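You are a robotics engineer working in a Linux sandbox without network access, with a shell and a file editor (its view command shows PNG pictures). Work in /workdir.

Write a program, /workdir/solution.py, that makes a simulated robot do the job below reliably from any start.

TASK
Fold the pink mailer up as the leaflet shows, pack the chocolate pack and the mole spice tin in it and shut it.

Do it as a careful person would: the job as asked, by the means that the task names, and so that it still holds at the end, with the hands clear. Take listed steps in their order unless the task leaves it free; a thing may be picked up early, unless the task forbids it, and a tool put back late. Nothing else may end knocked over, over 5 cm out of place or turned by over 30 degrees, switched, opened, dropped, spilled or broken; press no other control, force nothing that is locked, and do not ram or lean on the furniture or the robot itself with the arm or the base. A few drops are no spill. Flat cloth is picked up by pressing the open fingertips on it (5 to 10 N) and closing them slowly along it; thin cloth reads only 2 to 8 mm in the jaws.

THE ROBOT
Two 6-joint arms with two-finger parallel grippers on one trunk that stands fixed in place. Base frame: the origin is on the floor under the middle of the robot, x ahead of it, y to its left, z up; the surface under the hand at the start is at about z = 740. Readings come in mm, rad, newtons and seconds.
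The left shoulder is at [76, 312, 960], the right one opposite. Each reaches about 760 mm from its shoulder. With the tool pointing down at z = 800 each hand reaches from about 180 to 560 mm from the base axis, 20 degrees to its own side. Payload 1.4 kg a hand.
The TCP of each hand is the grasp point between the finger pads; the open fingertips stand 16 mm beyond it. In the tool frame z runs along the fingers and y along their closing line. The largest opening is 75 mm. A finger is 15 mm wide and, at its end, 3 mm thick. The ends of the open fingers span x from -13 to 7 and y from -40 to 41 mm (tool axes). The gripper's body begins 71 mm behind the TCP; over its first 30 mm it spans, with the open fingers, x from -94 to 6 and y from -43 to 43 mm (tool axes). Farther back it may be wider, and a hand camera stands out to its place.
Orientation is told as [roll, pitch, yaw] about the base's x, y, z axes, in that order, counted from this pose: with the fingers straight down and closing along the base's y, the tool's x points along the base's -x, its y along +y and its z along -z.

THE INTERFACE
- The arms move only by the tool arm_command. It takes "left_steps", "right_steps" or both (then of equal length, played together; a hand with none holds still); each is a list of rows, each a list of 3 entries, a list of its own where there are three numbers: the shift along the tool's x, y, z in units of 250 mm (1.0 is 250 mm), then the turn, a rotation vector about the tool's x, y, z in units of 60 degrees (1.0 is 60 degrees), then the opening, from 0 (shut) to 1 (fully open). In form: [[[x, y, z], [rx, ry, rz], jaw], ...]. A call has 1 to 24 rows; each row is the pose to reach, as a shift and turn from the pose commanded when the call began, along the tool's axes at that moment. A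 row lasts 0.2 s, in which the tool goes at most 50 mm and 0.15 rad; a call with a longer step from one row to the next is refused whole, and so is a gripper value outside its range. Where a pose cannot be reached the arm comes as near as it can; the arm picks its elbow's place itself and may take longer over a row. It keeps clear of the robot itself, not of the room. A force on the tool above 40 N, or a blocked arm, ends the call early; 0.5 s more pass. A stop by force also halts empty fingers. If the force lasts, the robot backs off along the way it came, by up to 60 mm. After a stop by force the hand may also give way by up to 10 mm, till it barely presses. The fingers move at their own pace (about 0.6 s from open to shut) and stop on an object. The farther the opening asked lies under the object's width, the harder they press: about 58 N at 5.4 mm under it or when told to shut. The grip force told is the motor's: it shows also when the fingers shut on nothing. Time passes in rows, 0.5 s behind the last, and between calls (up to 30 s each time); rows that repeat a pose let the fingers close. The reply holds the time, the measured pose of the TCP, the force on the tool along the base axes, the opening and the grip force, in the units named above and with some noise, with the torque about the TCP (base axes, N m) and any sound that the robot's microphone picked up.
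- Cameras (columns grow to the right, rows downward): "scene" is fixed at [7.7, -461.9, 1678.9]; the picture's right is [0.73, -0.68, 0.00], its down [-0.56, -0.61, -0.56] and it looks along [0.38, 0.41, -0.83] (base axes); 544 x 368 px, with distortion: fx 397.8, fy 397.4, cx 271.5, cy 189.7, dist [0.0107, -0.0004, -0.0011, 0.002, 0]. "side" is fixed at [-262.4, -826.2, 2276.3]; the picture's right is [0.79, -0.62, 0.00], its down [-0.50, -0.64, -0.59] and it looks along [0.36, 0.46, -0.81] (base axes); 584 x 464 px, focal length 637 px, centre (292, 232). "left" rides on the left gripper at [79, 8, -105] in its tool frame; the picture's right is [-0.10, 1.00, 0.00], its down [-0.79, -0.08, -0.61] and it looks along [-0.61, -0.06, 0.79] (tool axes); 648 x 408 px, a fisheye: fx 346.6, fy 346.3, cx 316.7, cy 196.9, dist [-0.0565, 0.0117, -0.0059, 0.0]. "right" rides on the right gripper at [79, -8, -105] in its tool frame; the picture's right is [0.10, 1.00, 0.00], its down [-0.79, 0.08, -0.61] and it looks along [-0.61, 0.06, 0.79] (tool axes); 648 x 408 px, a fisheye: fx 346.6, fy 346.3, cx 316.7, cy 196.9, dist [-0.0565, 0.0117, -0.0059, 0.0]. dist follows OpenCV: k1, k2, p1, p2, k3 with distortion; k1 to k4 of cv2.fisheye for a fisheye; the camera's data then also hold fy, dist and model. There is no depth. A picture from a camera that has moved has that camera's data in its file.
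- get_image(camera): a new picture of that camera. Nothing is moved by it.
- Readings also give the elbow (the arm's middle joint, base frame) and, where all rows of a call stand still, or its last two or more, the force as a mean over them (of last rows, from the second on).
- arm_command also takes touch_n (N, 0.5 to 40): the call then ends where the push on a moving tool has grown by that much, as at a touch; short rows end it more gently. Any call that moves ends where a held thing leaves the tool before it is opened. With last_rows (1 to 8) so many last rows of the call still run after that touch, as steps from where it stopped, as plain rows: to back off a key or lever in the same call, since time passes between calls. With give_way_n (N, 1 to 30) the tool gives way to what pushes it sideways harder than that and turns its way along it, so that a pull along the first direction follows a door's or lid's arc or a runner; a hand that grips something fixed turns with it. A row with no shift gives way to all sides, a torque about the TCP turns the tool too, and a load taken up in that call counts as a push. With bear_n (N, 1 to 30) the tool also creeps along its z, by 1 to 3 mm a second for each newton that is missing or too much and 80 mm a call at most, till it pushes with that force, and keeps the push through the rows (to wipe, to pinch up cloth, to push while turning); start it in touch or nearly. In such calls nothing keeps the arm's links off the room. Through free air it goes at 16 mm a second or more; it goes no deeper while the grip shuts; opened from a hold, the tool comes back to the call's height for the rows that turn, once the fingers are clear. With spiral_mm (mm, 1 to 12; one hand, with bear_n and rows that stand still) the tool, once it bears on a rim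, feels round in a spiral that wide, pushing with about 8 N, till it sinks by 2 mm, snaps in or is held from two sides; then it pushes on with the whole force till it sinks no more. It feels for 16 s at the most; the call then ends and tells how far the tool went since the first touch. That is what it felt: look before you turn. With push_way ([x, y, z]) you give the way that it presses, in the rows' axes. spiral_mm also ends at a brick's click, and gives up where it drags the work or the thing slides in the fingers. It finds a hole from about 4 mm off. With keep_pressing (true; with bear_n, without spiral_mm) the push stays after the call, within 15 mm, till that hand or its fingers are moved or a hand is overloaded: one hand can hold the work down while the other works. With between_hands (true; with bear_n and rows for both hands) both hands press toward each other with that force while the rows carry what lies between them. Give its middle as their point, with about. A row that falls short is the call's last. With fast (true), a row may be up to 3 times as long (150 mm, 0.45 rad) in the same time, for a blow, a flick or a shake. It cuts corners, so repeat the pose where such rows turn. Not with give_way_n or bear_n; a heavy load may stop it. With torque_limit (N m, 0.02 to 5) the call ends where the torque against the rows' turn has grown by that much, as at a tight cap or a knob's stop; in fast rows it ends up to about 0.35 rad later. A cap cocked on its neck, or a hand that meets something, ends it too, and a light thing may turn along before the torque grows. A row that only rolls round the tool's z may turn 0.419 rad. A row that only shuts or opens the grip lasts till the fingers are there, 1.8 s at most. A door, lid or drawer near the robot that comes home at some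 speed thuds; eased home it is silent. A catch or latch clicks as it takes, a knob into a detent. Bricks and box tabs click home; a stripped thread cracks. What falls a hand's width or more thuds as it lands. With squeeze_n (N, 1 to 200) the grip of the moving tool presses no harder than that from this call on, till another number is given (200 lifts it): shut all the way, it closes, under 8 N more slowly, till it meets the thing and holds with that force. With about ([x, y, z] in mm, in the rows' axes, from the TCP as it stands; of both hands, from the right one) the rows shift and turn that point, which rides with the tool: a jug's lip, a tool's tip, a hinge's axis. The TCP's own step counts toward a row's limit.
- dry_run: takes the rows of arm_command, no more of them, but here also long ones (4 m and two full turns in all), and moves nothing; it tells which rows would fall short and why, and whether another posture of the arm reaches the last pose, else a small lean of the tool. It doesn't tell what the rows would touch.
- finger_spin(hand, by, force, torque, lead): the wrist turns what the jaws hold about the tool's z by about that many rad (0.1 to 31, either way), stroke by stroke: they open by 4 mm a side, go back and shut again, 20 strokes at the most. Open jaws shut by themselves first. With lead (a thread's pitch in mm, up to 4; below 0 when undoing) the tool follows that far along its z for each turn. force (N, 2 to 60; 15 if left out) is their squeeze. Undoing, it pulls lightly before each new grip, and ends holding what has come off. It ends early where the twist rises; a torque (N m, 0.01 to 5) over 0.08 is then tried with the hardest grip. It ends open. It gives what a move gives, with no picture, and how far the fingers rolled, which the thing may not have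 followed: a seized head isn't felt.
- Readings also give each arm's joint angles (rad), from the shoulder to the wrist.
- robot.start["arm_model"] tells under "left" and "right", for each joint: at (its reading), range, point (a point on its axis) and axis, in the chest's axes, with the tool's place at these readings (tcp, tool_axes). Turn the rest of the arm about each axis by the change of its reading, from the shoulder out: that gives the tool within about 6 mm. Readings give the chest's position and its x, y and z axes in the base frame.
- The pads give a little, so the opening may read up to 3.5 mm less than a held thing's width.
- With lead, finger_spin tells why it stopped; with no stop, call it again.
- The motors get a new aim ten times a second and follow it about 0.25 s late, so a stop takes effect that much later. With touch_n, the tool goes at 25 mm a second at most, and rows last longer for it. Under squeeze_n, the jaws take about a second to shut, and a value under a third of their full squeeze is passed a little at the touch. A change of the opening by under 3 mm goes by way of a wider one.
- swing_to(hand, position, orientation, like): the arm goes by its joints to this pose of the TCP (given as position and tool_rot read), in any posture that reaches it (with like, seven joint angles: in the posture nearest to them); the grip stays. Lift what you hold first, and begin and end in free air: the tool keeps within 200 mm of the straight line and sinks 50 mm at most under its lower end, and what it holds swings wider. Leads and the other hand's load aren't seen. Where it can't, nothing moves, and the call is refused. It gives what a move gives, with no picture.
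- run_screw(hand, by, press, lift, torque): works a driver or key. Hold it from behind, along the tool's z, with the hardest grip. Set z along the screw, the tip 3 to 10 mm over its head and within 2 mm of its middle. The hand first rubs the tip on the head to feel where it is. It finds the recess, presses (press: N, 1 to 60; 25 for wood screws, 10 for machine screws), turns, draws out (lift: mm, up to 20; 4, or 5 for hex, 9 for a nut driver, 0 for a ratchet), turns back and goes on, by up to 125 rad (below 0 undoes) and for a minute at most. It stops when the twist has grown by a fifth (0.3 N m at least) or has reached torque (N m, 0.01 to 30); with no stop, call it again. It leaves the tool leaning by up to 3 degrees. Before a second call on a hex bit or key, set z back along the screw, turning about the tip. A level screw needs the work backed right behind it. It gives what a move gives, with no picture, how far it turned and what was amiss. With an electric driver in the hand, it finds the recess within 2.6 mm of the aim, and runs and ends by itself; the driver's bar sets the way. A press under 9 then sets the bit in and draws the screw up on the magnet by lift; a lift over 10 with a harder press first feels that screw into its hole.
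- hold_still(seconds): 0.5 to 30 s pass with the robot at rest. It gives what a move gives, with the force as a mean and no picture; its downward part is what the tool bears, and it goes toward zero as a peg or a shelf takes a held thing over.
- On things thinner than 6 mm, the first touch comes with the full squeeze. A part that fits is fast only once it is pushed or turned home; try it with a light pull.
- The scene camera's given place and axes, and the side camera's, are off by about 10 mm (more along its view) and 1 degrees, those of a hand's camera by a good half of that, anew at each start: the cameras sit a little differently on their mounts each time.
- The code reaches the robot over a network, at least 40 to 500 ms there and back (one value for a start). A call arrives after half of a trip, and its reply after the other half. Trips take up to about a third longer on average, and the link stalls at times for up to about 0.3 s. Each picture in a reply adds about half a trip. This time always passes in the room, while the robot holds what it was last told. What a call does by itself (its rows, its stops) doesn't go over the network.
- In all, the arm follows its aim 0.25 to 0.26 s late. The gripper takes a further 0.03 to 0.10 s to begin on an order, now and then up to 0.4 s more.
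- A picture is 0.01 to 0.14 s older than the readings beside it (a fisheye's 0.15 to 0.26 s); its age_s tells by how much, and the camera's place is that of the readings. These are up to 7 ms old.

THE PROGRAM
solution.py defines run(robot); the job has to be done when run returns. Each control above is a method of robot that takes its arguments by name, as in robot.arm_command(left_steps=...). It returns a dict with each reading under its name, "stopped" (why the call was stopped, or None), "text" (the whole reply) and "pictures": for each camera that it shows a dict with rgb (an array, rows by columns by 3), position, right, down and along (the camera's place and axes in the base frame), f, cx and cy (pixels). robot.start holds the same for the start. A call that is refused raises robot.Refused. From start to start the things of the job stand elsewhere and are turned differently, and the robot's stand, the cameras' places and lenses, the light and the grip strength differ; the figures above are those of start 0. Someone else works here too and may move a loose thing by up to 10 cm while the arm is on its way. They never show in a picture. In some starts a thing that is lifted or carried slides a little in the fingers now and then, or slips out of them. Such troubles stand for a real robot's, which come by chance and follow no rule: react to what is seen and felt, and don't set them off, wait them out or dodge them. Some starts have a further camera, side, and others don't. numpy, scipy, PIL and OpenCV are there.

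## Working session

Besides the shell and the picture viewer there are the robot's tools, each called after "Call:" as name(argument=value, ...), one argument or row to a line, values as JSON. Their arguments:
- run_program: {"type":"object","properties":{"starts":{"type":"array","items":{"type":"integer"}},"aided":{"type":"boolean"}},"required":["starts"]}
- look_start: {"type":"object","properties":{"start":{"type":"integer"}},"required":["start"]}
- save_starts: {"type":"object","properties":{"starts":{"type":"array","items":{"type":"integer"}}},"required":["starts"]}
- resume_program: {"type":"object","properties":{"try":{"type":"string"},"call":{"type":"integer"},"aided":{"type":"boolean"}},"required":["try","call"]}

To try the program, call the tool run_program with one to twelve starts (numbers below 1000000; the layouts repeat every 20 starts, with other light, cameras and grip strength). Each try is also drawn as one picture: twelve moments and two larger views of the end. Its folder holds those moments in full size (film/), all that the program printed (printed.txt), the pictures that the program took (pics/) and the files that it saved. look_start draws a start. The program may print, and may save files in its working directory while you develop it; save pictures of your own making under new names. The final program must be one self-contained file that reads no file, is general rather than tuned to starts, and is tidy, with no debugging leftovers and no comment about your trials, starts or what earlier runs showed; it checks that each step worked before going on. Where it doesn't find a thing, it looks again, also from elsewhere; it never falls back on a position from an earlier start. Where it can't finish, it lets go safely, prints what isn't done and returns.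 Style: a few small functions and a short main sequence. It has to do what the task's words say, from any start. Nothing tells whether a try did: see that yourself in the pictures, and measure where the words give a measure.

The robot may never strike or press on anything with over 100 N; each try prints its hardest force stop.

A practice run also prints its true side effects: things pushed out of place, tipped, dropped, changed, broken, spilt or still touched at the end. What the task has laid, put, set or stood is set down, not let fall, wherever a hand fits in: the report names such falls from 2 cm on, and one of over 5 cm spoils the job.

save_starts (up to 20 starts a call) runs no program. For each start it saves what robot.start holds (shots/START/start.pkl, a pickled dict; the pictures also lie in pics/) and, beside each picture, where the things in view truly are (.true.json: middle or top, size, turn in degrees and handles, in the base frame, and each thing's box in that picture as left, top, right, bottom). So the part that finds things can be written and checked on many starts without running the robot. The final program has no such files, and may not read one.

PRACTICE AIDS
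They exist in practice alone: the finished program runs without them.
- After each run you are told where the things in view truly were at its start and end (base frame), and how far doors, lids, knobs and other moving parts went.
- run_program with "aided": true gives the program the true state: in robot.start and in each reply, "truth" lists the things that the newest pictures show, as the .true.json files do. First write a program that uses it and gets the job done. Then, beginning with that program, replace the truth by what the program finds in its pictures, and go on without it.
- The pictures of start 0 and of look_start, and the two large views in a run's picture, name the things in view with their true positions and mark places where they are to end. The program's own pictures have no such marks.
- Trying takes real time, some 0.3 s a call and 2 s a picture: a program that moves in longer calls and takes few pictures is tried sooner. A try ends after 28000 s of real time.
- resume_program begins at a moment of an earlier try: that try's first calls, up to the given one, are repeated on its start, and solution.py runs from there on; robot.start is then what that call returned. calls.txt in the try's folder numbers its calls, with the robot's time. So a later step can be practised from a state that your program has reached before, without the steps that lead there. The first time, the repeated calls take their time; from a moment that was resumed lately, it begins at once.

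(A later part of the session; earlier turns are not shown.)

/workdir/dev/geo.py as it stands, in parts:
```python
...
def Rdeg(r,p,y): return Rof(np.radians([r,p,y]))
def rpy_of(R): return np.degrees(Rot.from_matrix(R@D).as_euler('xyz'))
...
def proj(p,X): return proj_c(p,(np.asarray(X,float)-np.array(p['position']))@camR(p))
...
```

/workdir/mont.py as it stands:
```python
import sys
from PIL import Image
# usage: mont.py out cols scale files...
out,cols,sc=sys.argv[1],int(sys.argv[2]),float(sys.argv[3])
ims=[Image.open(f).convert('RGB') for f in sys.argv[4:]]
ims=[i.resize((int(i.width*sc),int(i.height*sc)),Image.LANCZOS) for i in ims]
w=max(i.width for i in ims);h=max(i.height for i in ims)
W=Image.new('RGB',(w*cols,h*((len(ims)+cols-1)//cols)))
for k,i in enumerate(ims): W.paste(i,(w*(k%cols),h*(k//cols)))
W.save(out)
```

Call:
run_program(
  starts=[0],
)

```text
start 0: the program ran to its end; ended at 51 s after 30 calls; force stops 1, the hardest at 45 N; side effects: none; picture: runs/003_start0/film.png
truly, at the start (base frame, mm): pink mailer middle [318.0, 10.0, 741.0], turned -92.0 degrees; chocolate pack middle [591.0, 195.0, 750.0], turned -7.0 degrees; pink mailer inside top [322.0, 10.0, 743.0], turned -92.0 degrees; mole spice tin middle [509.0, -191.0, 750.0], turned -144.0 degrees; masa trough middle [531.0, -632.0, 752.0], turned -82.0 degrees; pink mailer left inner wall middle [323.0, 199.0, 741.0], turned to -0.0 degrees (shut 90.0, open 0.0); pink mailer right inner wall middle [313.0, -179.0, 741.0], turned to -0.0 degrees (shut 90.0, open 0.0); crank grip middle [705.0, -535.0, 767.0], turned -90.0 degrees; pink mailer left wall top middle [323.0, 165.0, 741.0], turned to -0.0 degrees (shut 90.0, open 0.0); pink mailer right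 wall top middle [314.0, -145.0, 741.0], turned to -0.0 degrees (shut 90.0, open 0.0); pink mailer left outer wall middle [322.0, 130.0, 741.0], turned to -0.0 degrees (shut 90.0, open 0.0)
truly, at the end (base frame, mm): pink mailer middle [317.0, 15.0, 742.0], turned -92.0 degrees; chocolate pack middle [591.0, 195.0, 750.0], turned -7.0 degrees; pink mailer inside top [321.0, 14.0, 743.0], turned -92.0 degrees; mole spice tin middle [509.0, -191.0, 750.0], turned -144.0 degrees; pink mailer left back ear middle [403.0, 119.0, 742.0], turned to 0.1 degrees (shut 90.0, open 0.0); pink mailer left lid wing middle [485.0, 109.0, 742.0], turned to 0.0 degrees (shut 90.0, open 0.0); pink mailer right back ear middle [395.0, -96.0, 741.0], turned to -0.0 degrees (shut 90.0, open 0.0); pink mailer right outer wall middle [313.0, -105.0, 742.0], turned to 0.0 degrees (shut 90.0, open 0.0); pink mailer left outer wall middle [322.0, 135.0, 742.0], turned to 0.1 degrees (shut 90.0, open 0.0); pink mailer back wall middle [401.0, 12.0, 741.0], turned to 0.0 degrees (shut 90.0, open 0.0); pink mailer left wall top middle [323.0, 169.0, 742.0], turned to -0.0 degrees (shut 90.0, open 0.0); pink mailer right wall top middle [312.0, -140.0, 742.0], turned to -0.0 degrees (shut 90.0, open 0.0); pink mailer left inner wall middle [325.0, 203.0, 742.0], turned to -0.0 degrees (shut 90.0, open 0.0); pink mailer right front ear middle [232.0, -90.0, 742.0], turned to -0.0 degrees (shut 90.0, open 0.0); pink mailer lid middle [482.0, 9.0, 742.0], turned to 0.0 degrees (shut 90.0, open 0.0); pink mailer right inner wall middle [310.0, -174.0, 742.0], turned to -0.0 degrees (shut 90.0, open 0.0)
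truly, parts that move: pink mailer left inner wall turns from 90 (shut) to 0 (open) degrees: -0 at the start, -0 to -0 on the way, -0 at the end; pink mailer right inner wall turns from 90 (shut) to 0 (open) degrees: -0 at the start, -0 to -0 on the way, -0 at the end; pink mailer left wall top turns from 90 (shut) to 0 (open) degrees: -0 at the start, -0 to -0 on the way, -0 at the end; pink mailer right wall top turns from 90 (shut) to 0 (open) degrees: -0 at the start, -0 to -0 on the way, -0 at the end; pink mailer left outer wall turns from 90 (shut) to 0 (open) degrees: -0 at the start, -0 to 0.1 on the way, 0.1 at the end; pink mailer lid turns from 90 (shut) to 0 (open) degrees: -0 at the start, -0 to -0 on the way, 0 at the end; pink mailer left lid wing turns from 90 (shut) to 0 (open) degrees: 0 at the start, 0 to 0 on the way, 0 at the end; pink mailer back wall turns from 90 (shut) to 0 (open) degrees: -0 at the start, -0 to 0.1 on the way, 0 at the end
left [480.  40. 900.] [0, -55, 0] [477.6, 38.5, 899.3] [  0.11 -54.6   -0.4 ] 75.3 None
left [520.  60. 960.] [0, -55, 0] [520.1, 59.0, 959.2] [ -0.29 -55.     0.52] 75.3 None
left [420.  10. 980.] [0, 10, 0] [470.4, 20.7, 974.7] [ -2.23 -17.88   0.52] 75.3 None
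left [350.  10. 900.] [0, 20, 0] [425.7, 29.6, 872.9] [-0.17 -4.98 -0.29] 75.3 None
left [480.  10. 900.] [0, 10, 0] [493.3, 25.4, 892.5] [ -1.6  -11.63   0.4 ] 75.3 None
left [330.  80. 830.] [0, 0, -90] [366.0, 100.5, 778.7] [ 19.82  -0.4  -89.84] 75.3 None
left [300.  10. 790.] [0, 0, 0] [346.8, 114.1, 772.9] [ 24.18  -6.07 -37.59] 74.3 stopped in row 12 (left hand): the force on the tool passed its limit at 45 N (the readings are from after the stop); the commanded pose is now the measured one
left [300.  10. 790.] [0, 0, 0] [348.0, 106.0, 769.8] [ 22.    -7.91 -36.61] 49.8 None
left [300.  10. 790.] [0, 0, 0] [348.5, 104.9, 770.1] [ 21.83  -8.19 -36.15] 24.7 None
left [300.  10. 790.] [0, 0, 0] [347.6, 104.1, 768.8] [ 21.6   -8.42 -36.27] 0.1 None
left [350. 100. 850.] [0, 0, 0] [413.4, 133.7, 862.5] [ 21.66  -8.37 -35.98] 0.1 None
right [380. -60. 900.] [50, 0, 0] [380.5, -59.5, 901.1] [49.45 -0.11 -0.11] 75.0 None
right [350. -40. 880.] [0, -60, 90] [350.2, -42.0, 878.9] [  1.2  -59.53  88.41] 75.0 None
left [350. 100. 850.] [0, 0, -90] [413.5, 131.6, 863.3] [   9.     21.08 -122.33] 0.1 None
left [350. 100. 850.] [0, 0, -90] [413.6, 132.2, 863.5] [   9.     21.08 -122.5 ] 75.0 None
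left [350. 100. 850.] [0, 0, 0] [414.3, 131.5, 864.1] [ 21.49  -8.48 -36.33] 75.0 None
```

```bash
cd /workdir; ls runs/003_start0/pics | grep png | tr '\n' ' '
python3 -c "
from PIL import Image
import glob
f=sorted(glob.glob('runs/003_start0/pics/*_left.png'))
Image.open(f[2]).rotate(180).crop((100,100,560,408)).resize((1380,924),Image.LANCZOS).save('pics/b.png')"; python3 mont.py pics/a.png 2 1.2 $(ls runs/003_start0/pics/*_right.png | tail -4)
```

```text
000_left.png 000_right.png 000_scene.png 000_side.png 002_left.png 005_left.png 007_left.png 010_left.png 012_left.png 015_left.png 017_left.png 020_left.png 022_left.png 024_left.png 030_right.png 032_right.png 035_right.png 037_right.png 
```

View /workdir/pics/b.png

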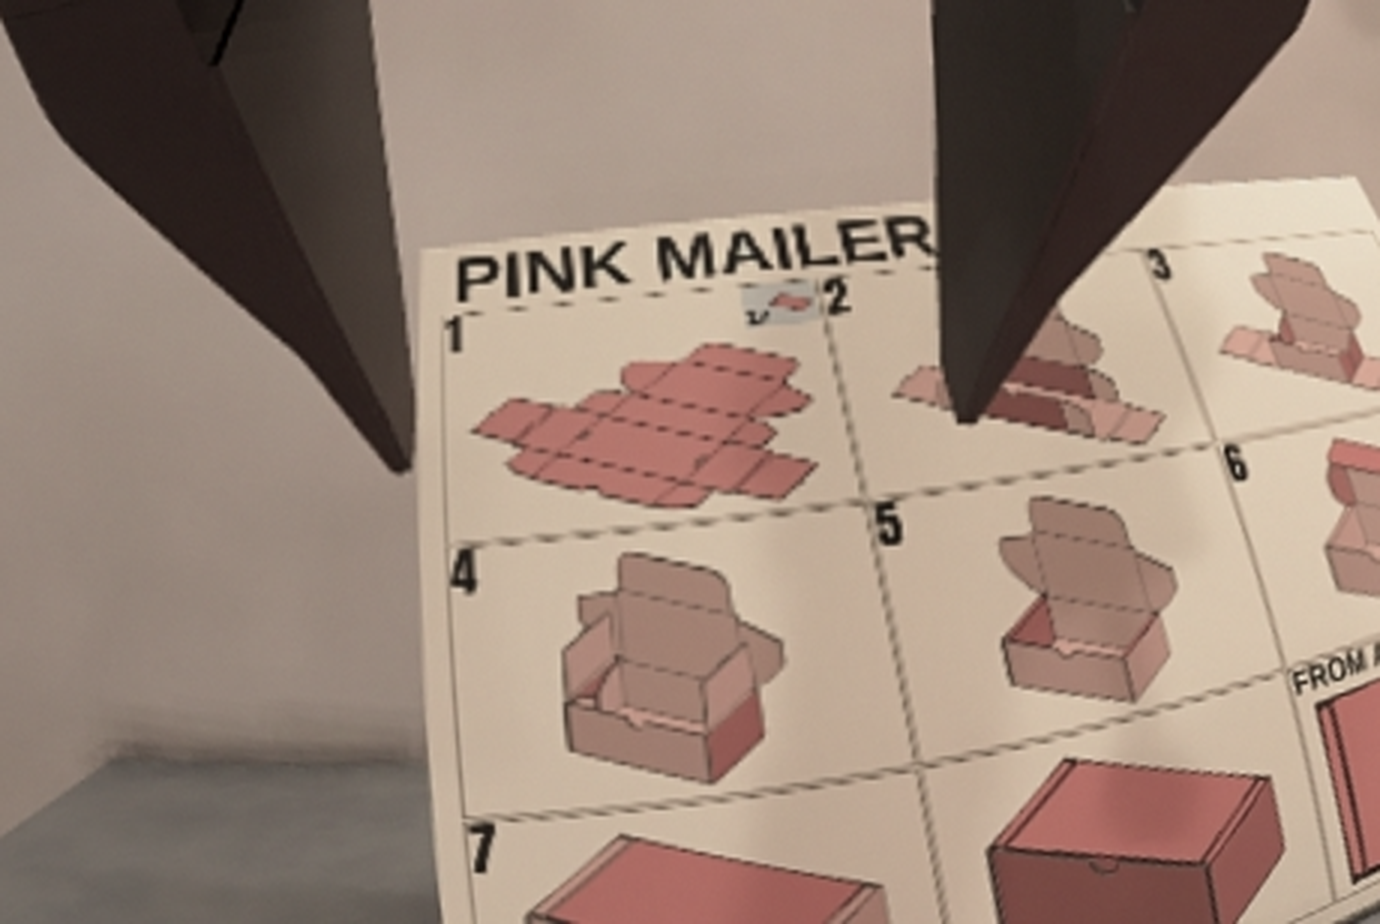

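View /workdir/pics/a.png

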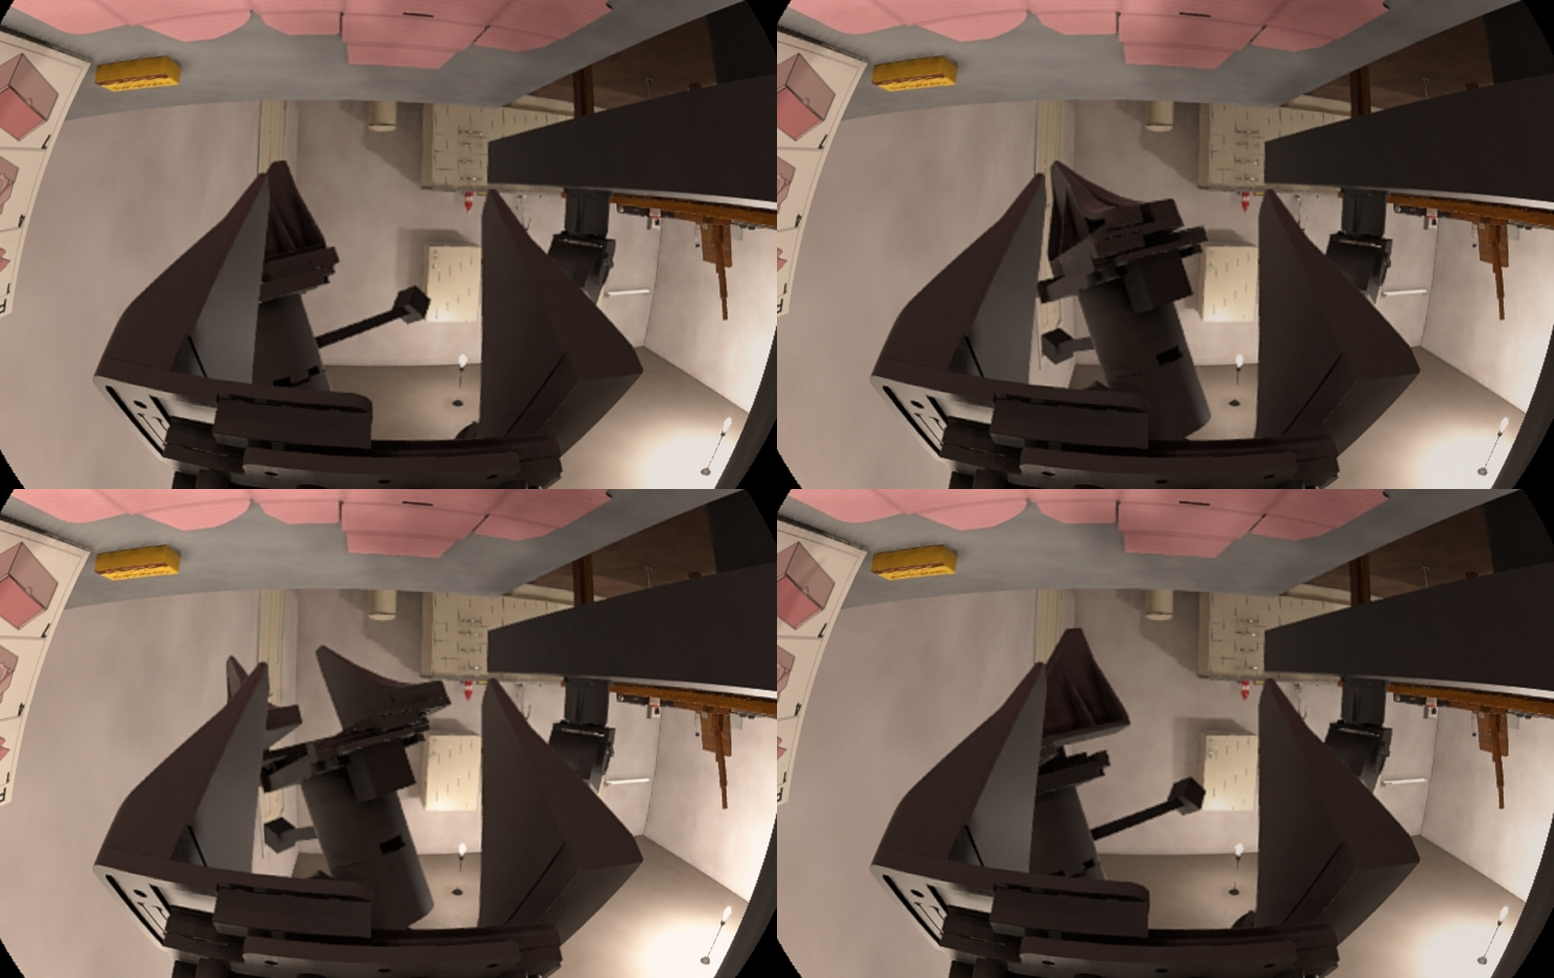

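```bash
cd /workdir; cat > dev/kin.py <<'EOF'
from geo import *
IDX=[0,1,3,4,5,6]
def rotm(a,t):
    x,y,z=a; c,s=np.cos(t),np.sin(t); C=1-c
    return np.array([[c+x*x*C,x*y*C-z*s,x*z*C+y*s],[y*x*C+z*s,c+y*y*C,y*z*C-x*s],[z*x*C-y*s,z*y*C+x*s,c+z*z*C]])
def ortho(R):
    u,_,vt=np.linalg.svd(R); return u@vt
class Kin:
    def __init__(s,start,h):
        m=start['arm_model'][h]; c=np.array(start['chest position'])
        s.q0=np.array(m['at'])[IDX]; s.rng=np.array(m['range'])[IDX]
        s.pt=np.array(m['point'])[IDX]+c; a=np.array(m['axis'])[IDX]; s.ax=a/np.linalg.norm(a,axis=1,keepdims=True)
        s.p0=np.array(m['tcp'])+c; s.R0=ortho(np.array(m['tool_axes']).T)
    def fk(s,q,full=False):
        R=np.eye(3); t=np.zeros(3); P=[];A=[];F=[]
        for i in range(6):
            P.append(R@s.pt[i]+t); A.append(R@s.ax[i])
            Ri=rotm(s.ax[i],q[i]-s.q0[i]); t=t+R@(s.pt[i]-Ri@s.pt[i]); R=R@Ri; F.append((R,t))
        p=R@s.p0+t
        return (p,R@s.R0,np.array(P),np.array(A),F) if full else (p,R@s.R0)
    def jac(s,q):
        p,R,P,A,_=s.fk(q,True)
        return p,R,np.vstack([np.cross(A,p-P).T,A.T])
    def ik(s,p,R,q=None,it=40):
        q=(s.q0 if q is None else q).copy()
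        for _ in range(it):
            pp,RR,J=s.jac(q)
            e=np.r_[(p-pp)/200,Rot.from_matrix(R@RR.T).as_rotvec()]
            if np.abs(e).max()<1e-4: break
            J[:3]/=200
            d=np.linalg.solve(J.T@J+1e-4*np.eye(6),J.T@e)
            q+=d*min(1,.4/np.abs(d).max())
        return q,np.abs(e).max()<1e-3
    def margin(s,q): return np.minimum(q-s.rng[:,0],s.rng[:,1]-q)
EOF
cat > dev/t.py <<'EOF'
from kin import *
import pickle
st=pickle.load(open('/workdir/shots/0/start.pkl','rb'))
K=Kin(st,'left')
print(K.fk(np.array([0.105, 0.262, 2.065, 0.717, 0.798, 0.152])),rpy_of(K.fk(np.array([0.105, 0.262, 2.065, 0.717, 0.798, 0.152]))[1]))
def seed(p):
    return np.array([-np.arctan2(p[1]-300,p[0]-60),.7,1.4,1.,1.57,-np.arctan2(p[1]-300,p[0]-60)])
for z in (760,820,900,960):
  print('z',z)
  for y in (200,0,-150,-250):
    row=[]
    for x in (200,280,360,440,520,600):
        p=np.array([x,y,z],float); ok=[]
        for pit in range(-80,81,5):
            q,g=K.ik(p,Rdeg(0,pit,0),seed(p))
            if g and K.margin(q).min()>0: ok.append(pit)
        row.append(f'{x}:[{min(ok)},{max(ok)}]' if ok else f'{x}:-')
    print('  y',y,*row)
EOF
cd dev; python3 t.py
```

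```text
(array([328.51, 150.15, 898.81]), array([[-1.  , -0.01, -0.  ],
       [-0.  ,  0.71, -0.7 ],
       [ 0.01, -0.7 , -0.71]])) [-44.55   0.52   0.21]
z 760
  y 200 200:[-75,70] 280:[-50,55] 360:[-60,35] 440:[-65,20] 520:[-75,5] 600:[-80,-15]
  y 0 200:[-80,55] 280:[-80,40] 360:[-80,20] 440:[-80,0] 520:[-80,-15] 600:[-80,-35]
  y -150 200:[-80,25] 280:[-80,5] 360:[-80,-15] 440:[-80,-35] 520:[-80,-50] 600:[-80,-75]
  y -250 200:- 280:[-80,-65] 360:[-80,-65] 440:[-80,-80] 520:- 600:-
z 820
  y 200 200:[-75,65] 280:[-55,50] 360:[-70,30] 440:[-75,15] 520:[-80,0] 600:[-80,-20]
  y 0 200:[-80,50] 280:[-80,35] 360:[-80,15] 440:[-80,0] 520:[-80,-20] 600:[-80,-35]
  y -150 200:[-80,20] 280:[-80,0] 360:[-80,-20] 440:[-80,-35] 520:[-80,-50] 600:[-80,-75]
  y -250 200:- 280:[-80,-65] 360:[-80,-70] 440:[-80,-75] 520:- 600:-
z 900
  y 200 200:[-75,50] 280:[-70,35] 360:[-80,20] 440:[-80,10] 520:[-80,-5] 600:[-80,-25]
  y 0 200:[-80,40] 280:[-80,20] 360:[-80,5] 440:[-80,-10] 520:[-80,-25] 600:[-80,-40]
  y -150 200:[-80,5] 280:[-80,-15] 360:[-80,-30] 440:[-80,-45] 520:[-80,-60] 600:[-80,-75]
  y -250 200:- 280:[-80,-75] 360:[-80,-75] 440:[-80,-80] 520:- 600:-
z 960
  y 200 200:[-75,25] 280:[-80,20] 360:[-80,10] 440:[-80,0] 520:[-80,-15] 600:[-80,-30]
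  y 0 200:[-80,20] 280:[-80,10] 360:[-80,-5] 440:[-80,-15] 520:[-80,-30] 600:[-80,-50]
  y -150 200:[-80,-20] 280:[-80,-30] 360:[-80,-40] 440:[-80,-50] 520:[-80,-65] 600:[-80,-80]
  y -250 200:- 280:[-80,-80] 360:[-80,-80] 440:- 520:- 600:-
```

```bash
cd /workdir; cat > dev/bot.py <<'EOF'
from kin import *
import pickle
H=('left','right')
def seedq(h,p,R):
    s=1 if h=='left' else -1
    w=p-R[:,2]*150
    a=-s*np.arctan2(w[1]-s*300,w[0]-60)
    yaw=np.arctan2(-R[0,1],R[1,1])
    return np.array([a,.7,1.4,1.,1.57,np.clip(a+s*yaw,-2,2)])
def interp(a,b,step=40,rstep=.13,n=None):
    (p0,R0,j0),(p1,R1,j1)=a,b
    rv=Rot.from_matrix(R0.T@R1).as_rotvec()
    if n is None: n=int(max(np.linalg.norm(p1-p0)/step,np.linalg.norm(rv)/rstep))+1
    return [(p0+(p1-p0)*k/n,R0@Rot.from_rotvec(rv*k/n).as_matrix(),j1) for k in range(1,n+1)]
class Bot:
    def __init__(s,robot):
        s.r=robot; s.last=robot.start; s.log=[]
        st=robot.start
        if 'arm_model' not in st:
            st=pickle.load(open('/workdir/shots/0/start.pkl','rb'))
        s.K={h:Kin(st,h) for h in H}
        s.cmd={h:(*s.pose(h),min(1,s.last[h+'_opening']/75)) for h in H}
    def pose(s,h): return np.array(s.last[h+'_position']),Rof(s.last[h+'_tool_rot'])
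    def q(s,h): return np.array(s.last[h+'_joint angles'])[IDX]
    def force(s,h): return np.array(s.last[h+'_wrist_force'])
    def rows(s,h,path):
        p0,R0,_=s.cmd[h]
        return [[list(R0.T@(p-p0)/250),list(Rot.from_matrix(R0.T@R).as_rotvec()/(np.pi/3)),float(j)] for p,R,j in path]
    def check(s,h,path):
        q=s.q(h)
        for k,(p,R,j) in enumerate(path):
            q,ok=s.K[h].ik(p,R,q)
            if not ok or s.K[h].margin(q).min()<0:
                print('UNREACHABLE',h,k,p,rpy_of(R),q); return False
        return True
    def play(s,paths,**kw):
        n=max(len(v) for v in paths.values())
        paths={h:v+[v[-1]]*(n-len(v)) for h,v in paths.items()}
        for h,v in paths.items():
            if not s.check(h,v): raise RuntimeError('unreachable')
        for i in range(0,n,24):
            r=s.r.arm_command(**{h+'_steps':s.rows(h,v[i:i+24]) for h,v in paths.items()},**kw)
            s.last=r
            for h,v in paths.items(): s.cmd[h]=v[i:i+24][-1]
            extra=[l for l in r['text'].split('\n') if l.split(':')[0] not in r]
            if extra: print('  EXTRA',extra)
            if r['stopped']:
                print('  STOP',r['stopped'])
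                for h in paths: s.cmd[h]=(*s.pose(h),s.cmd[h][2])
                return False
        return True
    def line(s,h,pts,step=40,rstep=.13):
        out=[];a=s.cmd[h]
        for b in pts:
            b=(np.array(b[0],float),a[1] if b[1] is None else b[1],a[2] if len(b)<3 or b[2] is None else b[2])
            out+=interp(a,b,step,rstep); a=b
        return out
    def go(s,h,p,R=None,j=None,step=40,rstep=.13,**kw):
        return s.play({h:s.line(h,[(p,R,j)],step,rstep)},**kw)
    def pic(s,cam):
        r=s.r.get_image(camera=cam); 
        if 'left_position' in r: s.last=r
        s.picr=r
        s.log.append((cam,r))
        return r['pictures'][cam]
    def show(s,h,tag=''):
        p,R=s.pose(h); print(tag,h,'t',s.last['t'],p,rpy_of(R),'cmd-meas',s.cmd[h][0]-p,'F',s.force(h),'op',s.last[h+'_opening'])
    def save(s,name='log.pkl'): pickle.dump(s.log,open(name,'wb'))
EOF
cat > solution.py <<'EOF'
import sys; sys.path.insert(0,'/workdir/dev')
from bot import *
def run(robot):
    b=Bot(robot)
    print(robot.dry_run(left_steps=[[[0,0,0],[0,0,0],1]]))
    print(robot.dry_run(left_steps=[[[-3,0,0],[0,0,0],1]])['text'])
    for h,s in (('left',1),('right',-1)):
        for p,rpy in [((400,60*s,930),(0,-5,0)),((340,40*s,900),(0,10,0)),((330,100*s,880),(-15*s,0,-80*s)),((430,20*s,860),(0,0,0)),((400,0,850),(-30*s,0,-30*s)),((300,-60*s,830),(-20*s,-10,-60*s)),((280,100*s,830),(0,0,40*s)),((330,160*s,830),(-45*s,0,0)),((300,0,820),(0,-30,0)),((380,120*s,820),(0,30,0)),((300,40*s,800),(0,0,0))]:
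            b.go(h,p,Rdeg(*rpy)); b.show(h); b.pic(h)
        for j in (.66,.33,0):
            b.go(h,p,None,j); b.pic(h)
        b.go(h,(300,400*s,900),Rdeg(0,0,0),1)
    print(b.picr['text'])
    b.save()
EOF
```

```text
(no output)
```

Call:
run_program(
  starts=[0],
  aided=true,
)

```text
start 0: the program crashed; ended at 31 s after 20 calls; force stops 0; side effects: none; picture: runs/004_start0/film.png
truly, at the start (base frame, mm): pink mailer middle [318.0, 10.0, 741.0], turned -92.0 degrees; chocolate pack middle [591.0, 195.0, 750.0], turned -7.0 degrees; pink mailer inside top [322.0, 10.0, 743.0], turned -92.0 degrees; mole spice tin middle [509.0, -191.0, 750.0], turned -144.0 degrees; masa trough middle [531.0, -632.0, 752.0], turned -82.0 degrees; pink mailer left inner wall middle [323.0, 199.0, 741.0], turned to -0.0 degrees (shut 90.0, open 0.0); pink mailer right inner wall middle [313.0, -179.0, 741.0], turned to -0.0 degrees (shut 90.0, open 0.0); crank grip middle [705.0, -535.0, 767.0], turned -90.0 degrees; pink mailer left wall top middle [323.0, 165.0, 741.0], turned to -0.0 degrees (shut 90.0, open 0.0); pink mailer right wall top middle [314.0, -145.0, 741.0], turned to -0.0 degrees (shut 90.0, open 0.0); pink mailer left outer wall middle [322.0, 130.0, 741.0], turned to -0.0 degrees (shut 90.0, open 0.0)
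truly, at the end (base frame, mm): pink mailer middle [318.0, 10.0, 741.0], turned -92.0 degrees; chocolate pack middle [591.0, 195.0, 750.0], turned -7.0 degrees; pink mailer inside top [322.0, 10.0, 743.0], turned -92.0 degrees; mole spice tin middle [509.0, -191.0, 750.0], turned -144.0 degrees; pink mailer front wall middle [236.0, 12.0, 741.0], turned to 0.0 degrees (shut 90.0, open 0.0); pink mailer back wall middle [401.0, 8.0, 741.0], turned to -0.0 degrees (shut 90.0, open 0.0); pink mailer right outer wall middle [315.0, -110.0, 741.0], turned to -0.0 degrees (shut 90.0, open 0.0); pink mailer right front ear middle [234.0, -95.0, 741.0], turned to -0.0 degrees (shut 90.0, open 0.0); pink mailer left outer wall middle [322.0, 130.0, 741.0], turned to -0.0 degrees (shut 90.0, open 0.0); pink mailer left front ear middle [240.0, 120.0, 741.0], turned to -0.0 degrees (shut 90.0, open 0.0); pink mailer right back ear middle [397.0, -100.0, 741.0], turned to 0.0 degrees (shut 90.0, open 0.0); pink mailer left back ear middle [403.0, 115.0, 741.0], turned to 0.0 degrees (shut 90.0, open 0.0); pink mailer right wall top middle [314.0, -145.0, 741.0], turned to -0.0 degrees (shut 90.0, open 0.0); pink mailer left wall top middle [323.0, 165.0, 741.0], turned to -0.0 degrees (shut 90.0, open 0.0); pink mailer lid middle [483.0, 6.0, 741.0], turned to -0.0 degrees (shut 90.0, open 0.0); pink mailer right inner wall middle [313.0, -179.0, 741.0], turned to -0.0 degrees (shut 90.0, open 0.0)
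truly, parts that move: pink mailer left inner wall turns from 90 (shut) to 0 (open) degrees: -0 at the start, -0 to -0 on the way, -0 at the end; pink mailer right inner wall turns from 90 (shut) to 0 (open) degrees: -0 at the start, -0 to -0 on the way, -0 at the end; pink mailer left wall top turns from 90 (shut) to 0 (open) degrees: -0 at the start, -0 to -0 on the way, -0 at the end; pink mailer right wall top turns from 90 (shut) to 0 (open) degrees: -0 at the start, -0 to -0 on the way, -0 at the end; pink mailer left outer wall turns from 90 (shut) to 0 (open) degrees: -0 at the start, -0 to -0 on the way, -0 at the end; pink mailer back wall turns from 90 (shut) to 0 (open) degrees: -0 at the start, -0 to -0 on the way, -0 at the end; pink mailer left back ear turns from 90 (shut) to 0 (open) degrees: 0 at the start, 0 to 0 on the way, 0 at the end; pink mailer left lid wing turns from 90 (shut) to 0 (open) degrees: 0 at the start, 0 to 0 on the way, 0 at the end
: 'pink mailer left wall top', 'centre': [323.0, 165.0, 741.0], 'moves': 'turns', 'axis': [1.0, -0.03, 0.0], 'pivot': [322.0, 161.0, 741.0], 'now': -0.0, 'shut_open': [90.0, 0.0]}, {'name': 'pink mailer right wall top', 'centre': [314.0, -145.0, 741.0], 'moves': 'turns', 'axis': [-1.0, 0.03, 0.0], 'pivot': [314.0, -141.0, 741.0], 'now': -0.0, 'shut_open': [90.0, 0.0]}, {'name': 'pink mailer left outer wall', 'centre': [322.0, 130.0, 741.0], 'moves': 'turns', 'axis': [1.0, -0.03, 0.0], 'pivot': [321.0, 98.0, 741.0], 'now': -0.0, 'shut_open': [90.0, 0.0]}], 'pictures': {}}
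left hand would fall short: row 1 (row 1: joint 4 at its end (1 is at the shoulder); short by 661.0 mm and 0.0 rad; no clear posture reaches the last pose from here)
 left t 4.1 [400.8  58.3 929.5] [-0.29 -5.1  -0.11] cmd-meas [-0.8  1.7  0.5] F [-5.2  4.7 -1.4] op 75.3
 left t 6.2 [341.5  39.7 900.4] [ 0.11  9.63 -0.  ] cmd-meas [-1.5  0.3 -0.4] F [-4.8  4.  -0.9] op 75.3
 left t 9.9 [330.2 100.5 880.3] [-15.01   0.23 -79.93] cmd-meas [-0.2 -0.5 -0.3] F [ 2.3 -1.3 -1.7] op 75.3
 left t 13.6 [428.7  19.6 859.7] [-0.52 -0.23 -0.11] cmd-meas [1.3 0.4 0.3] F [-8.7  4.2 -1. ] op 75.3
 left t 16.5 [399.1  -0.3 850.7] [-29.68   0.06 -29.79] cmd-meas [ 0.9  0.3 -0.7] F [-6.5  2.3  0.2] op 75.3
 left t 19.1 [299.2 -60.3 829.7] [-20.45  -9.4  -59.7 ] cmd-meas [0.8 0.3 0.3] F [ 4.3 -4.9 -0.3] op 75.3
 left t 23.5 [278.2  99.5 830.9] [-0.23  0.4  39.82] cmd-meas [ 1.8  0.5 -0.9] F [ 2.8 -3.3 -0.7] op 75.3
 left t 26.7 [329.9 160.2 830. ] [-44.81  -0.06   0.4 ] cmd-meas [ 0.1 -0.2  0. ] F [-3.7 -0.6  1.3] op 75.3
 left t 30.1 [298.5  -1.4 822.1] [ -0.17 -30.02  -0.11] cmd-meas [ 1.5  1.4 -2.1] F [-2.5  4.5  1.4] op 75.3
UNREACHABLE left 8 [380. 120. 820.] [ 0. 30. -0.] [0.39 1.19 0.83 1.61 1.38 0.34]
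Traceback (most recent call last):
  File "solution.py", line 9, in run
    b.go(h,p,Rdeg(*rpy)); b.show(h); b.pic(h)
    ~~~~^^^^^^^^^^^^^^^^
  File "/workdir/dev/bot.py", line 59, in go
    return s.play({h:s.line(h,[(p,R,j)],step,rstep)},**kw)
           ~~~~~~^^^^^^^^^^^^^^^^^^^^^^^^^^^^^^^^^^^^^^^^^
  File "/workdir/dev/bot.py", line 40, in play
    if not s.check(h,v): raise RuntimeError('unreachable')
                         ^^^^^^^^^^^^^^^^^^^^^^^^^^^^^^^^^
RuntimeError: unreachable
```

```bash
cd /workdir; sed -i 's/((380,120\*s,820),(0,30,0))/((340,140*s,820),(0,25,0))/; /dry_run/d; s/b.show(h); b.pic(h)/b.pic(h)/; /picr/d' solution.py; sed -i 's/^def run(robot):/def run(robot):\n    pickle.dump(robot.start,open("start.pkl","wb"))/' solution.py; cat solution.py | head -8; head -c 300 runs/004_start0/printed.txt
```

```text
import sys; sys.path.insert(0,'/workdir/dev')
from bot import *
def run(robot):
    pickle.dump(robot.start,open("start.pkl","wb"))
    b=Bot(robot)
    for h,s in (('left',1),('right',-1)):
        for p,rpy in [((400,60*s,930),(0,-5,0)),((340,40*s,900),(0,10,0)),((330,100*s,880),(-15*s,0,-80*s)),((430,20*s,860),(0,0,0)),((400,0,850),(-30*s,0,-30*s)),((300,-60*s,830),(-20*s,-10,-60*s)),((280,100*s,830),(0,0,40*s)),((330,160*s,830),(-45*s,0,0)),((300,0,820),(0,-30,0)),((340,140*s,820),(0,25,0)),((300,40*s,800),(0,0,0))]:
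            b.go(h,p,Rdeg(*rpy)); b.pic(h)
{'stopped': None, 'text': 'every row is in reach', 'every row is in reach': '', 'truth': [{'name': 'pink mailer', 'centre': [318.0, 10.0, 741.0], 'size': [176.0, 103.0, 3.0], 'yaw': -92.0, 'tilt': 0, 'foot_top_z': [740.0, 743.0]}, {'name': 'chocolate pack', 'centre': [591.0, 195.0, 750.0], 'size': [
```

Call:
run_program(
  starts=[0],
  aided=true,
)

```text
start 0: the program ran to its end; ended at 89 s after 58 calls; force stops 0; side effects: none; picture: runs/005_start0/film.png
truly, at the start (base frame, mm): pink mailer middle [318.0, 10.0, 741.0], turned -92.0 degrees; chocolate pack middle [591.0, 195.0, 750.0], turned -7.0 degrees; pink mailer inside top [322.0, 10.0, 743.0], turned -92.0 degrees; mole spice tin middle [509.0, -191.0, 750.0], turned -144.0 degrees; masa trough middle [531.0, -632.0, 752.0], turned -82.0 degrees; pink mailer left inner wall middle [323.0, 199.0, 741.0], turned to -0.0 degrees (shut 90.0, open 0.0); pink mailer right inner wall middle [313.0, -179.0, 741.0], turned to -0.0 degrees (shut 90.0, open 0.0); crank grip middle [705.0, -535.0, 767.0], turned -90.0 degrees; pink mailer left wall top middle [323.0, 165.0, 741.0], turned to -0.0 degrees (shut 90.0, open 0.0); pink mailer right wall top middle [314.0, -145.0, 741.0], turned to -0.0 degrees (shut 90.0, open 0.0); pink mailer left outer wall middle [322.0, 130.0, 741.0], turned to -0.0 degrees (shut 90.0, open 0.0)
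truly, at the end (base frame, mm): pink mailer middle [318.0, 10.0, 741.0], turned -92.0 degrees; chocolate pack middle [591.0, 195.0, 750.0], turned -7.0 degrees; pink mailer inside top [322.0, 10.0, 743.0], turned -92.0 degrees; mole spice tin middle [509.0, -191.0, 750.0], turned -144.0 degrees; pink mailer left inner wall middle [323.0, 199.0, 741.0], turned to -0.0 degrees (shut 90.0, open 0.0); pink mailer right inner wall middle [313.0, -179.0, 741.0], turned to -0.0 degrees (shut 90.0, open 0.0); pink mailer left wall top middle [323.0, 165.0, 741.0], turned to -0.0 degrees (shut 90.0, open 0.0); pink mailer right wall top middle [314.0, -145.0, 741.0], turned to -0.0 degrees (shut 90.0, open 0.0); pink mailer left outer wall middle [322.0, 130.0, 741.0], turned to -0.0 degrees (shut 90.0, open 0.0); pink mailer left front ear middle [240.0, 120.0, 741.0], turned to -0.0 degrees (shut 90.0, open 0.0); pink mailer right outer wall middle [315.0, -110.0, 741.0], turned to -0.0 degrees (shut 90.0, open 0.0); pink mailer left back ear middle [403.0, 115.0, 741.0], turned to 0.0 degrees (shut 90.0, open 0.0); pink mailer right front ear middle [234.0, -95.0, 741.0], turned to -0.0 degrees (shut 90.0, open 0.0); pink mailer right back ear middle [397.0, -100.0, 741.0], turned to 0.0 degrees (shut 90.0, open 0.0); masa trough middle [531.0, -632.0, 752.0], turned -82.0 degrees; pink mailer left lid wing middle [485.0, 106.0, 741.0], turned to 0.0 degrees (shut 90.0, open 0.0)
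truly, parts that move: pink mailer left inner wall turns from 90 (shut) to 0 (open) degrees: -0 at the start, -0 to -0 on the way, -0 at the end; pink mailer right inner wall turns from 90 (shut) to 0 (open) degrees: -0 at the start, -0 to -0 on the way, -0 at the end; pink mailer left wall top turns from 90 (shut) to 0 (open) degrees: -0 at the start, -0 to -0 on the way, -0 at the end; pink mailer right wall top turns from 90 (shut) to 0 (open) degrees: -0 at the start, -0 to -0 on the way, -0 at the end; pink mailer left outer wall turns from 90 (shut) to 0 (open) degrees: -0 at the start, -0 to -0 on the way, -0 at the end; pink mailer back wall turns from 90 (shut) to 0 (open) degrees: -0 at the start, -0 to -0 on the way, -0 at the end; pink mailer left back ear turns from 90 (shut) to 0 (open) degrees: 0 at the start, 0 to 0 on the way, 0 at the end; pink mailer left lid wing turns from 90 (shut) to 0 (open) degrees: 0 at the start, 0 to 0 on the way, 0 at the end
```

```bash
cd /workdir/dev; cat > t.py <<'EOF'
from kin import *
import pickle
L=pickle.load(open('/workdir/runs/005_start0/log.pkl','rb'))
print(L[0][1].keys()); print({k:v for k,v in L[0][1]['pictures']['left'].items() if k!='rgb'})
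a=np.radians(-1.8); Rb=rotm([0,0,1],a); c=np.array([318.3,10,743])
def rect(p,sc=2,Rb=Rb,c=c):
    u=np.arange(280,-125,-1/sc); v=np.arange(235,-235,-1/sc)
    U,V=np.meshgrid(u,v,indexing='ij'); X=np.stack([U,V,0*U],-1)@Rb.T+c
    m=proj(p,X).astype(np.float32)
    im=cv2.remap(p['rgb'],m[...,0],m[...,1],cv2.INTER_CUBIC)
    def px(u,v): return (int((235-v)*sc),int((280-u)*sc))
    for uu in (-51.5,51.5,114.7,214.3): cv2.line(im,px(uu,88),px(uu,-88),(0,0,255))
    for vv in (88.2,151.3,158.1):
        for s in (1,-1): cv2.line(im,px(-51,s*vv),px(51,s*vv),(0,0,255))
    return im
ims=[rect(L[i][1]['pictures'][L[i][0]],1.2) for i in (0,1,2,14,15,16)]
Image.fromarray(np.vstack([np.hstack(ims[:3]),np.hstack(ims[3:])])).save('/workdir/pics/a.png')
EOF
python3 t.py
```

```text
dict_keys(['stopped', 'text', 'taken', 'truth', 'pictures'])
{'position': array([ 313.2,   67.5, 1026.8]), 'right': array([0.1 , 0.99, 0.01]), 'down': array([ 0.73, -0.08,  0.68]), 'along': array([ 0.68, -0.07, -0.73]), 'f': 346.6, 'cx': 316.7, 'cy': 196.9, 'fy': 346.3, 'dist': array([-0.06,  0.01, -0.01,  0.  ]), 'model': 'fisheye', 'age_s': 0.21}
```

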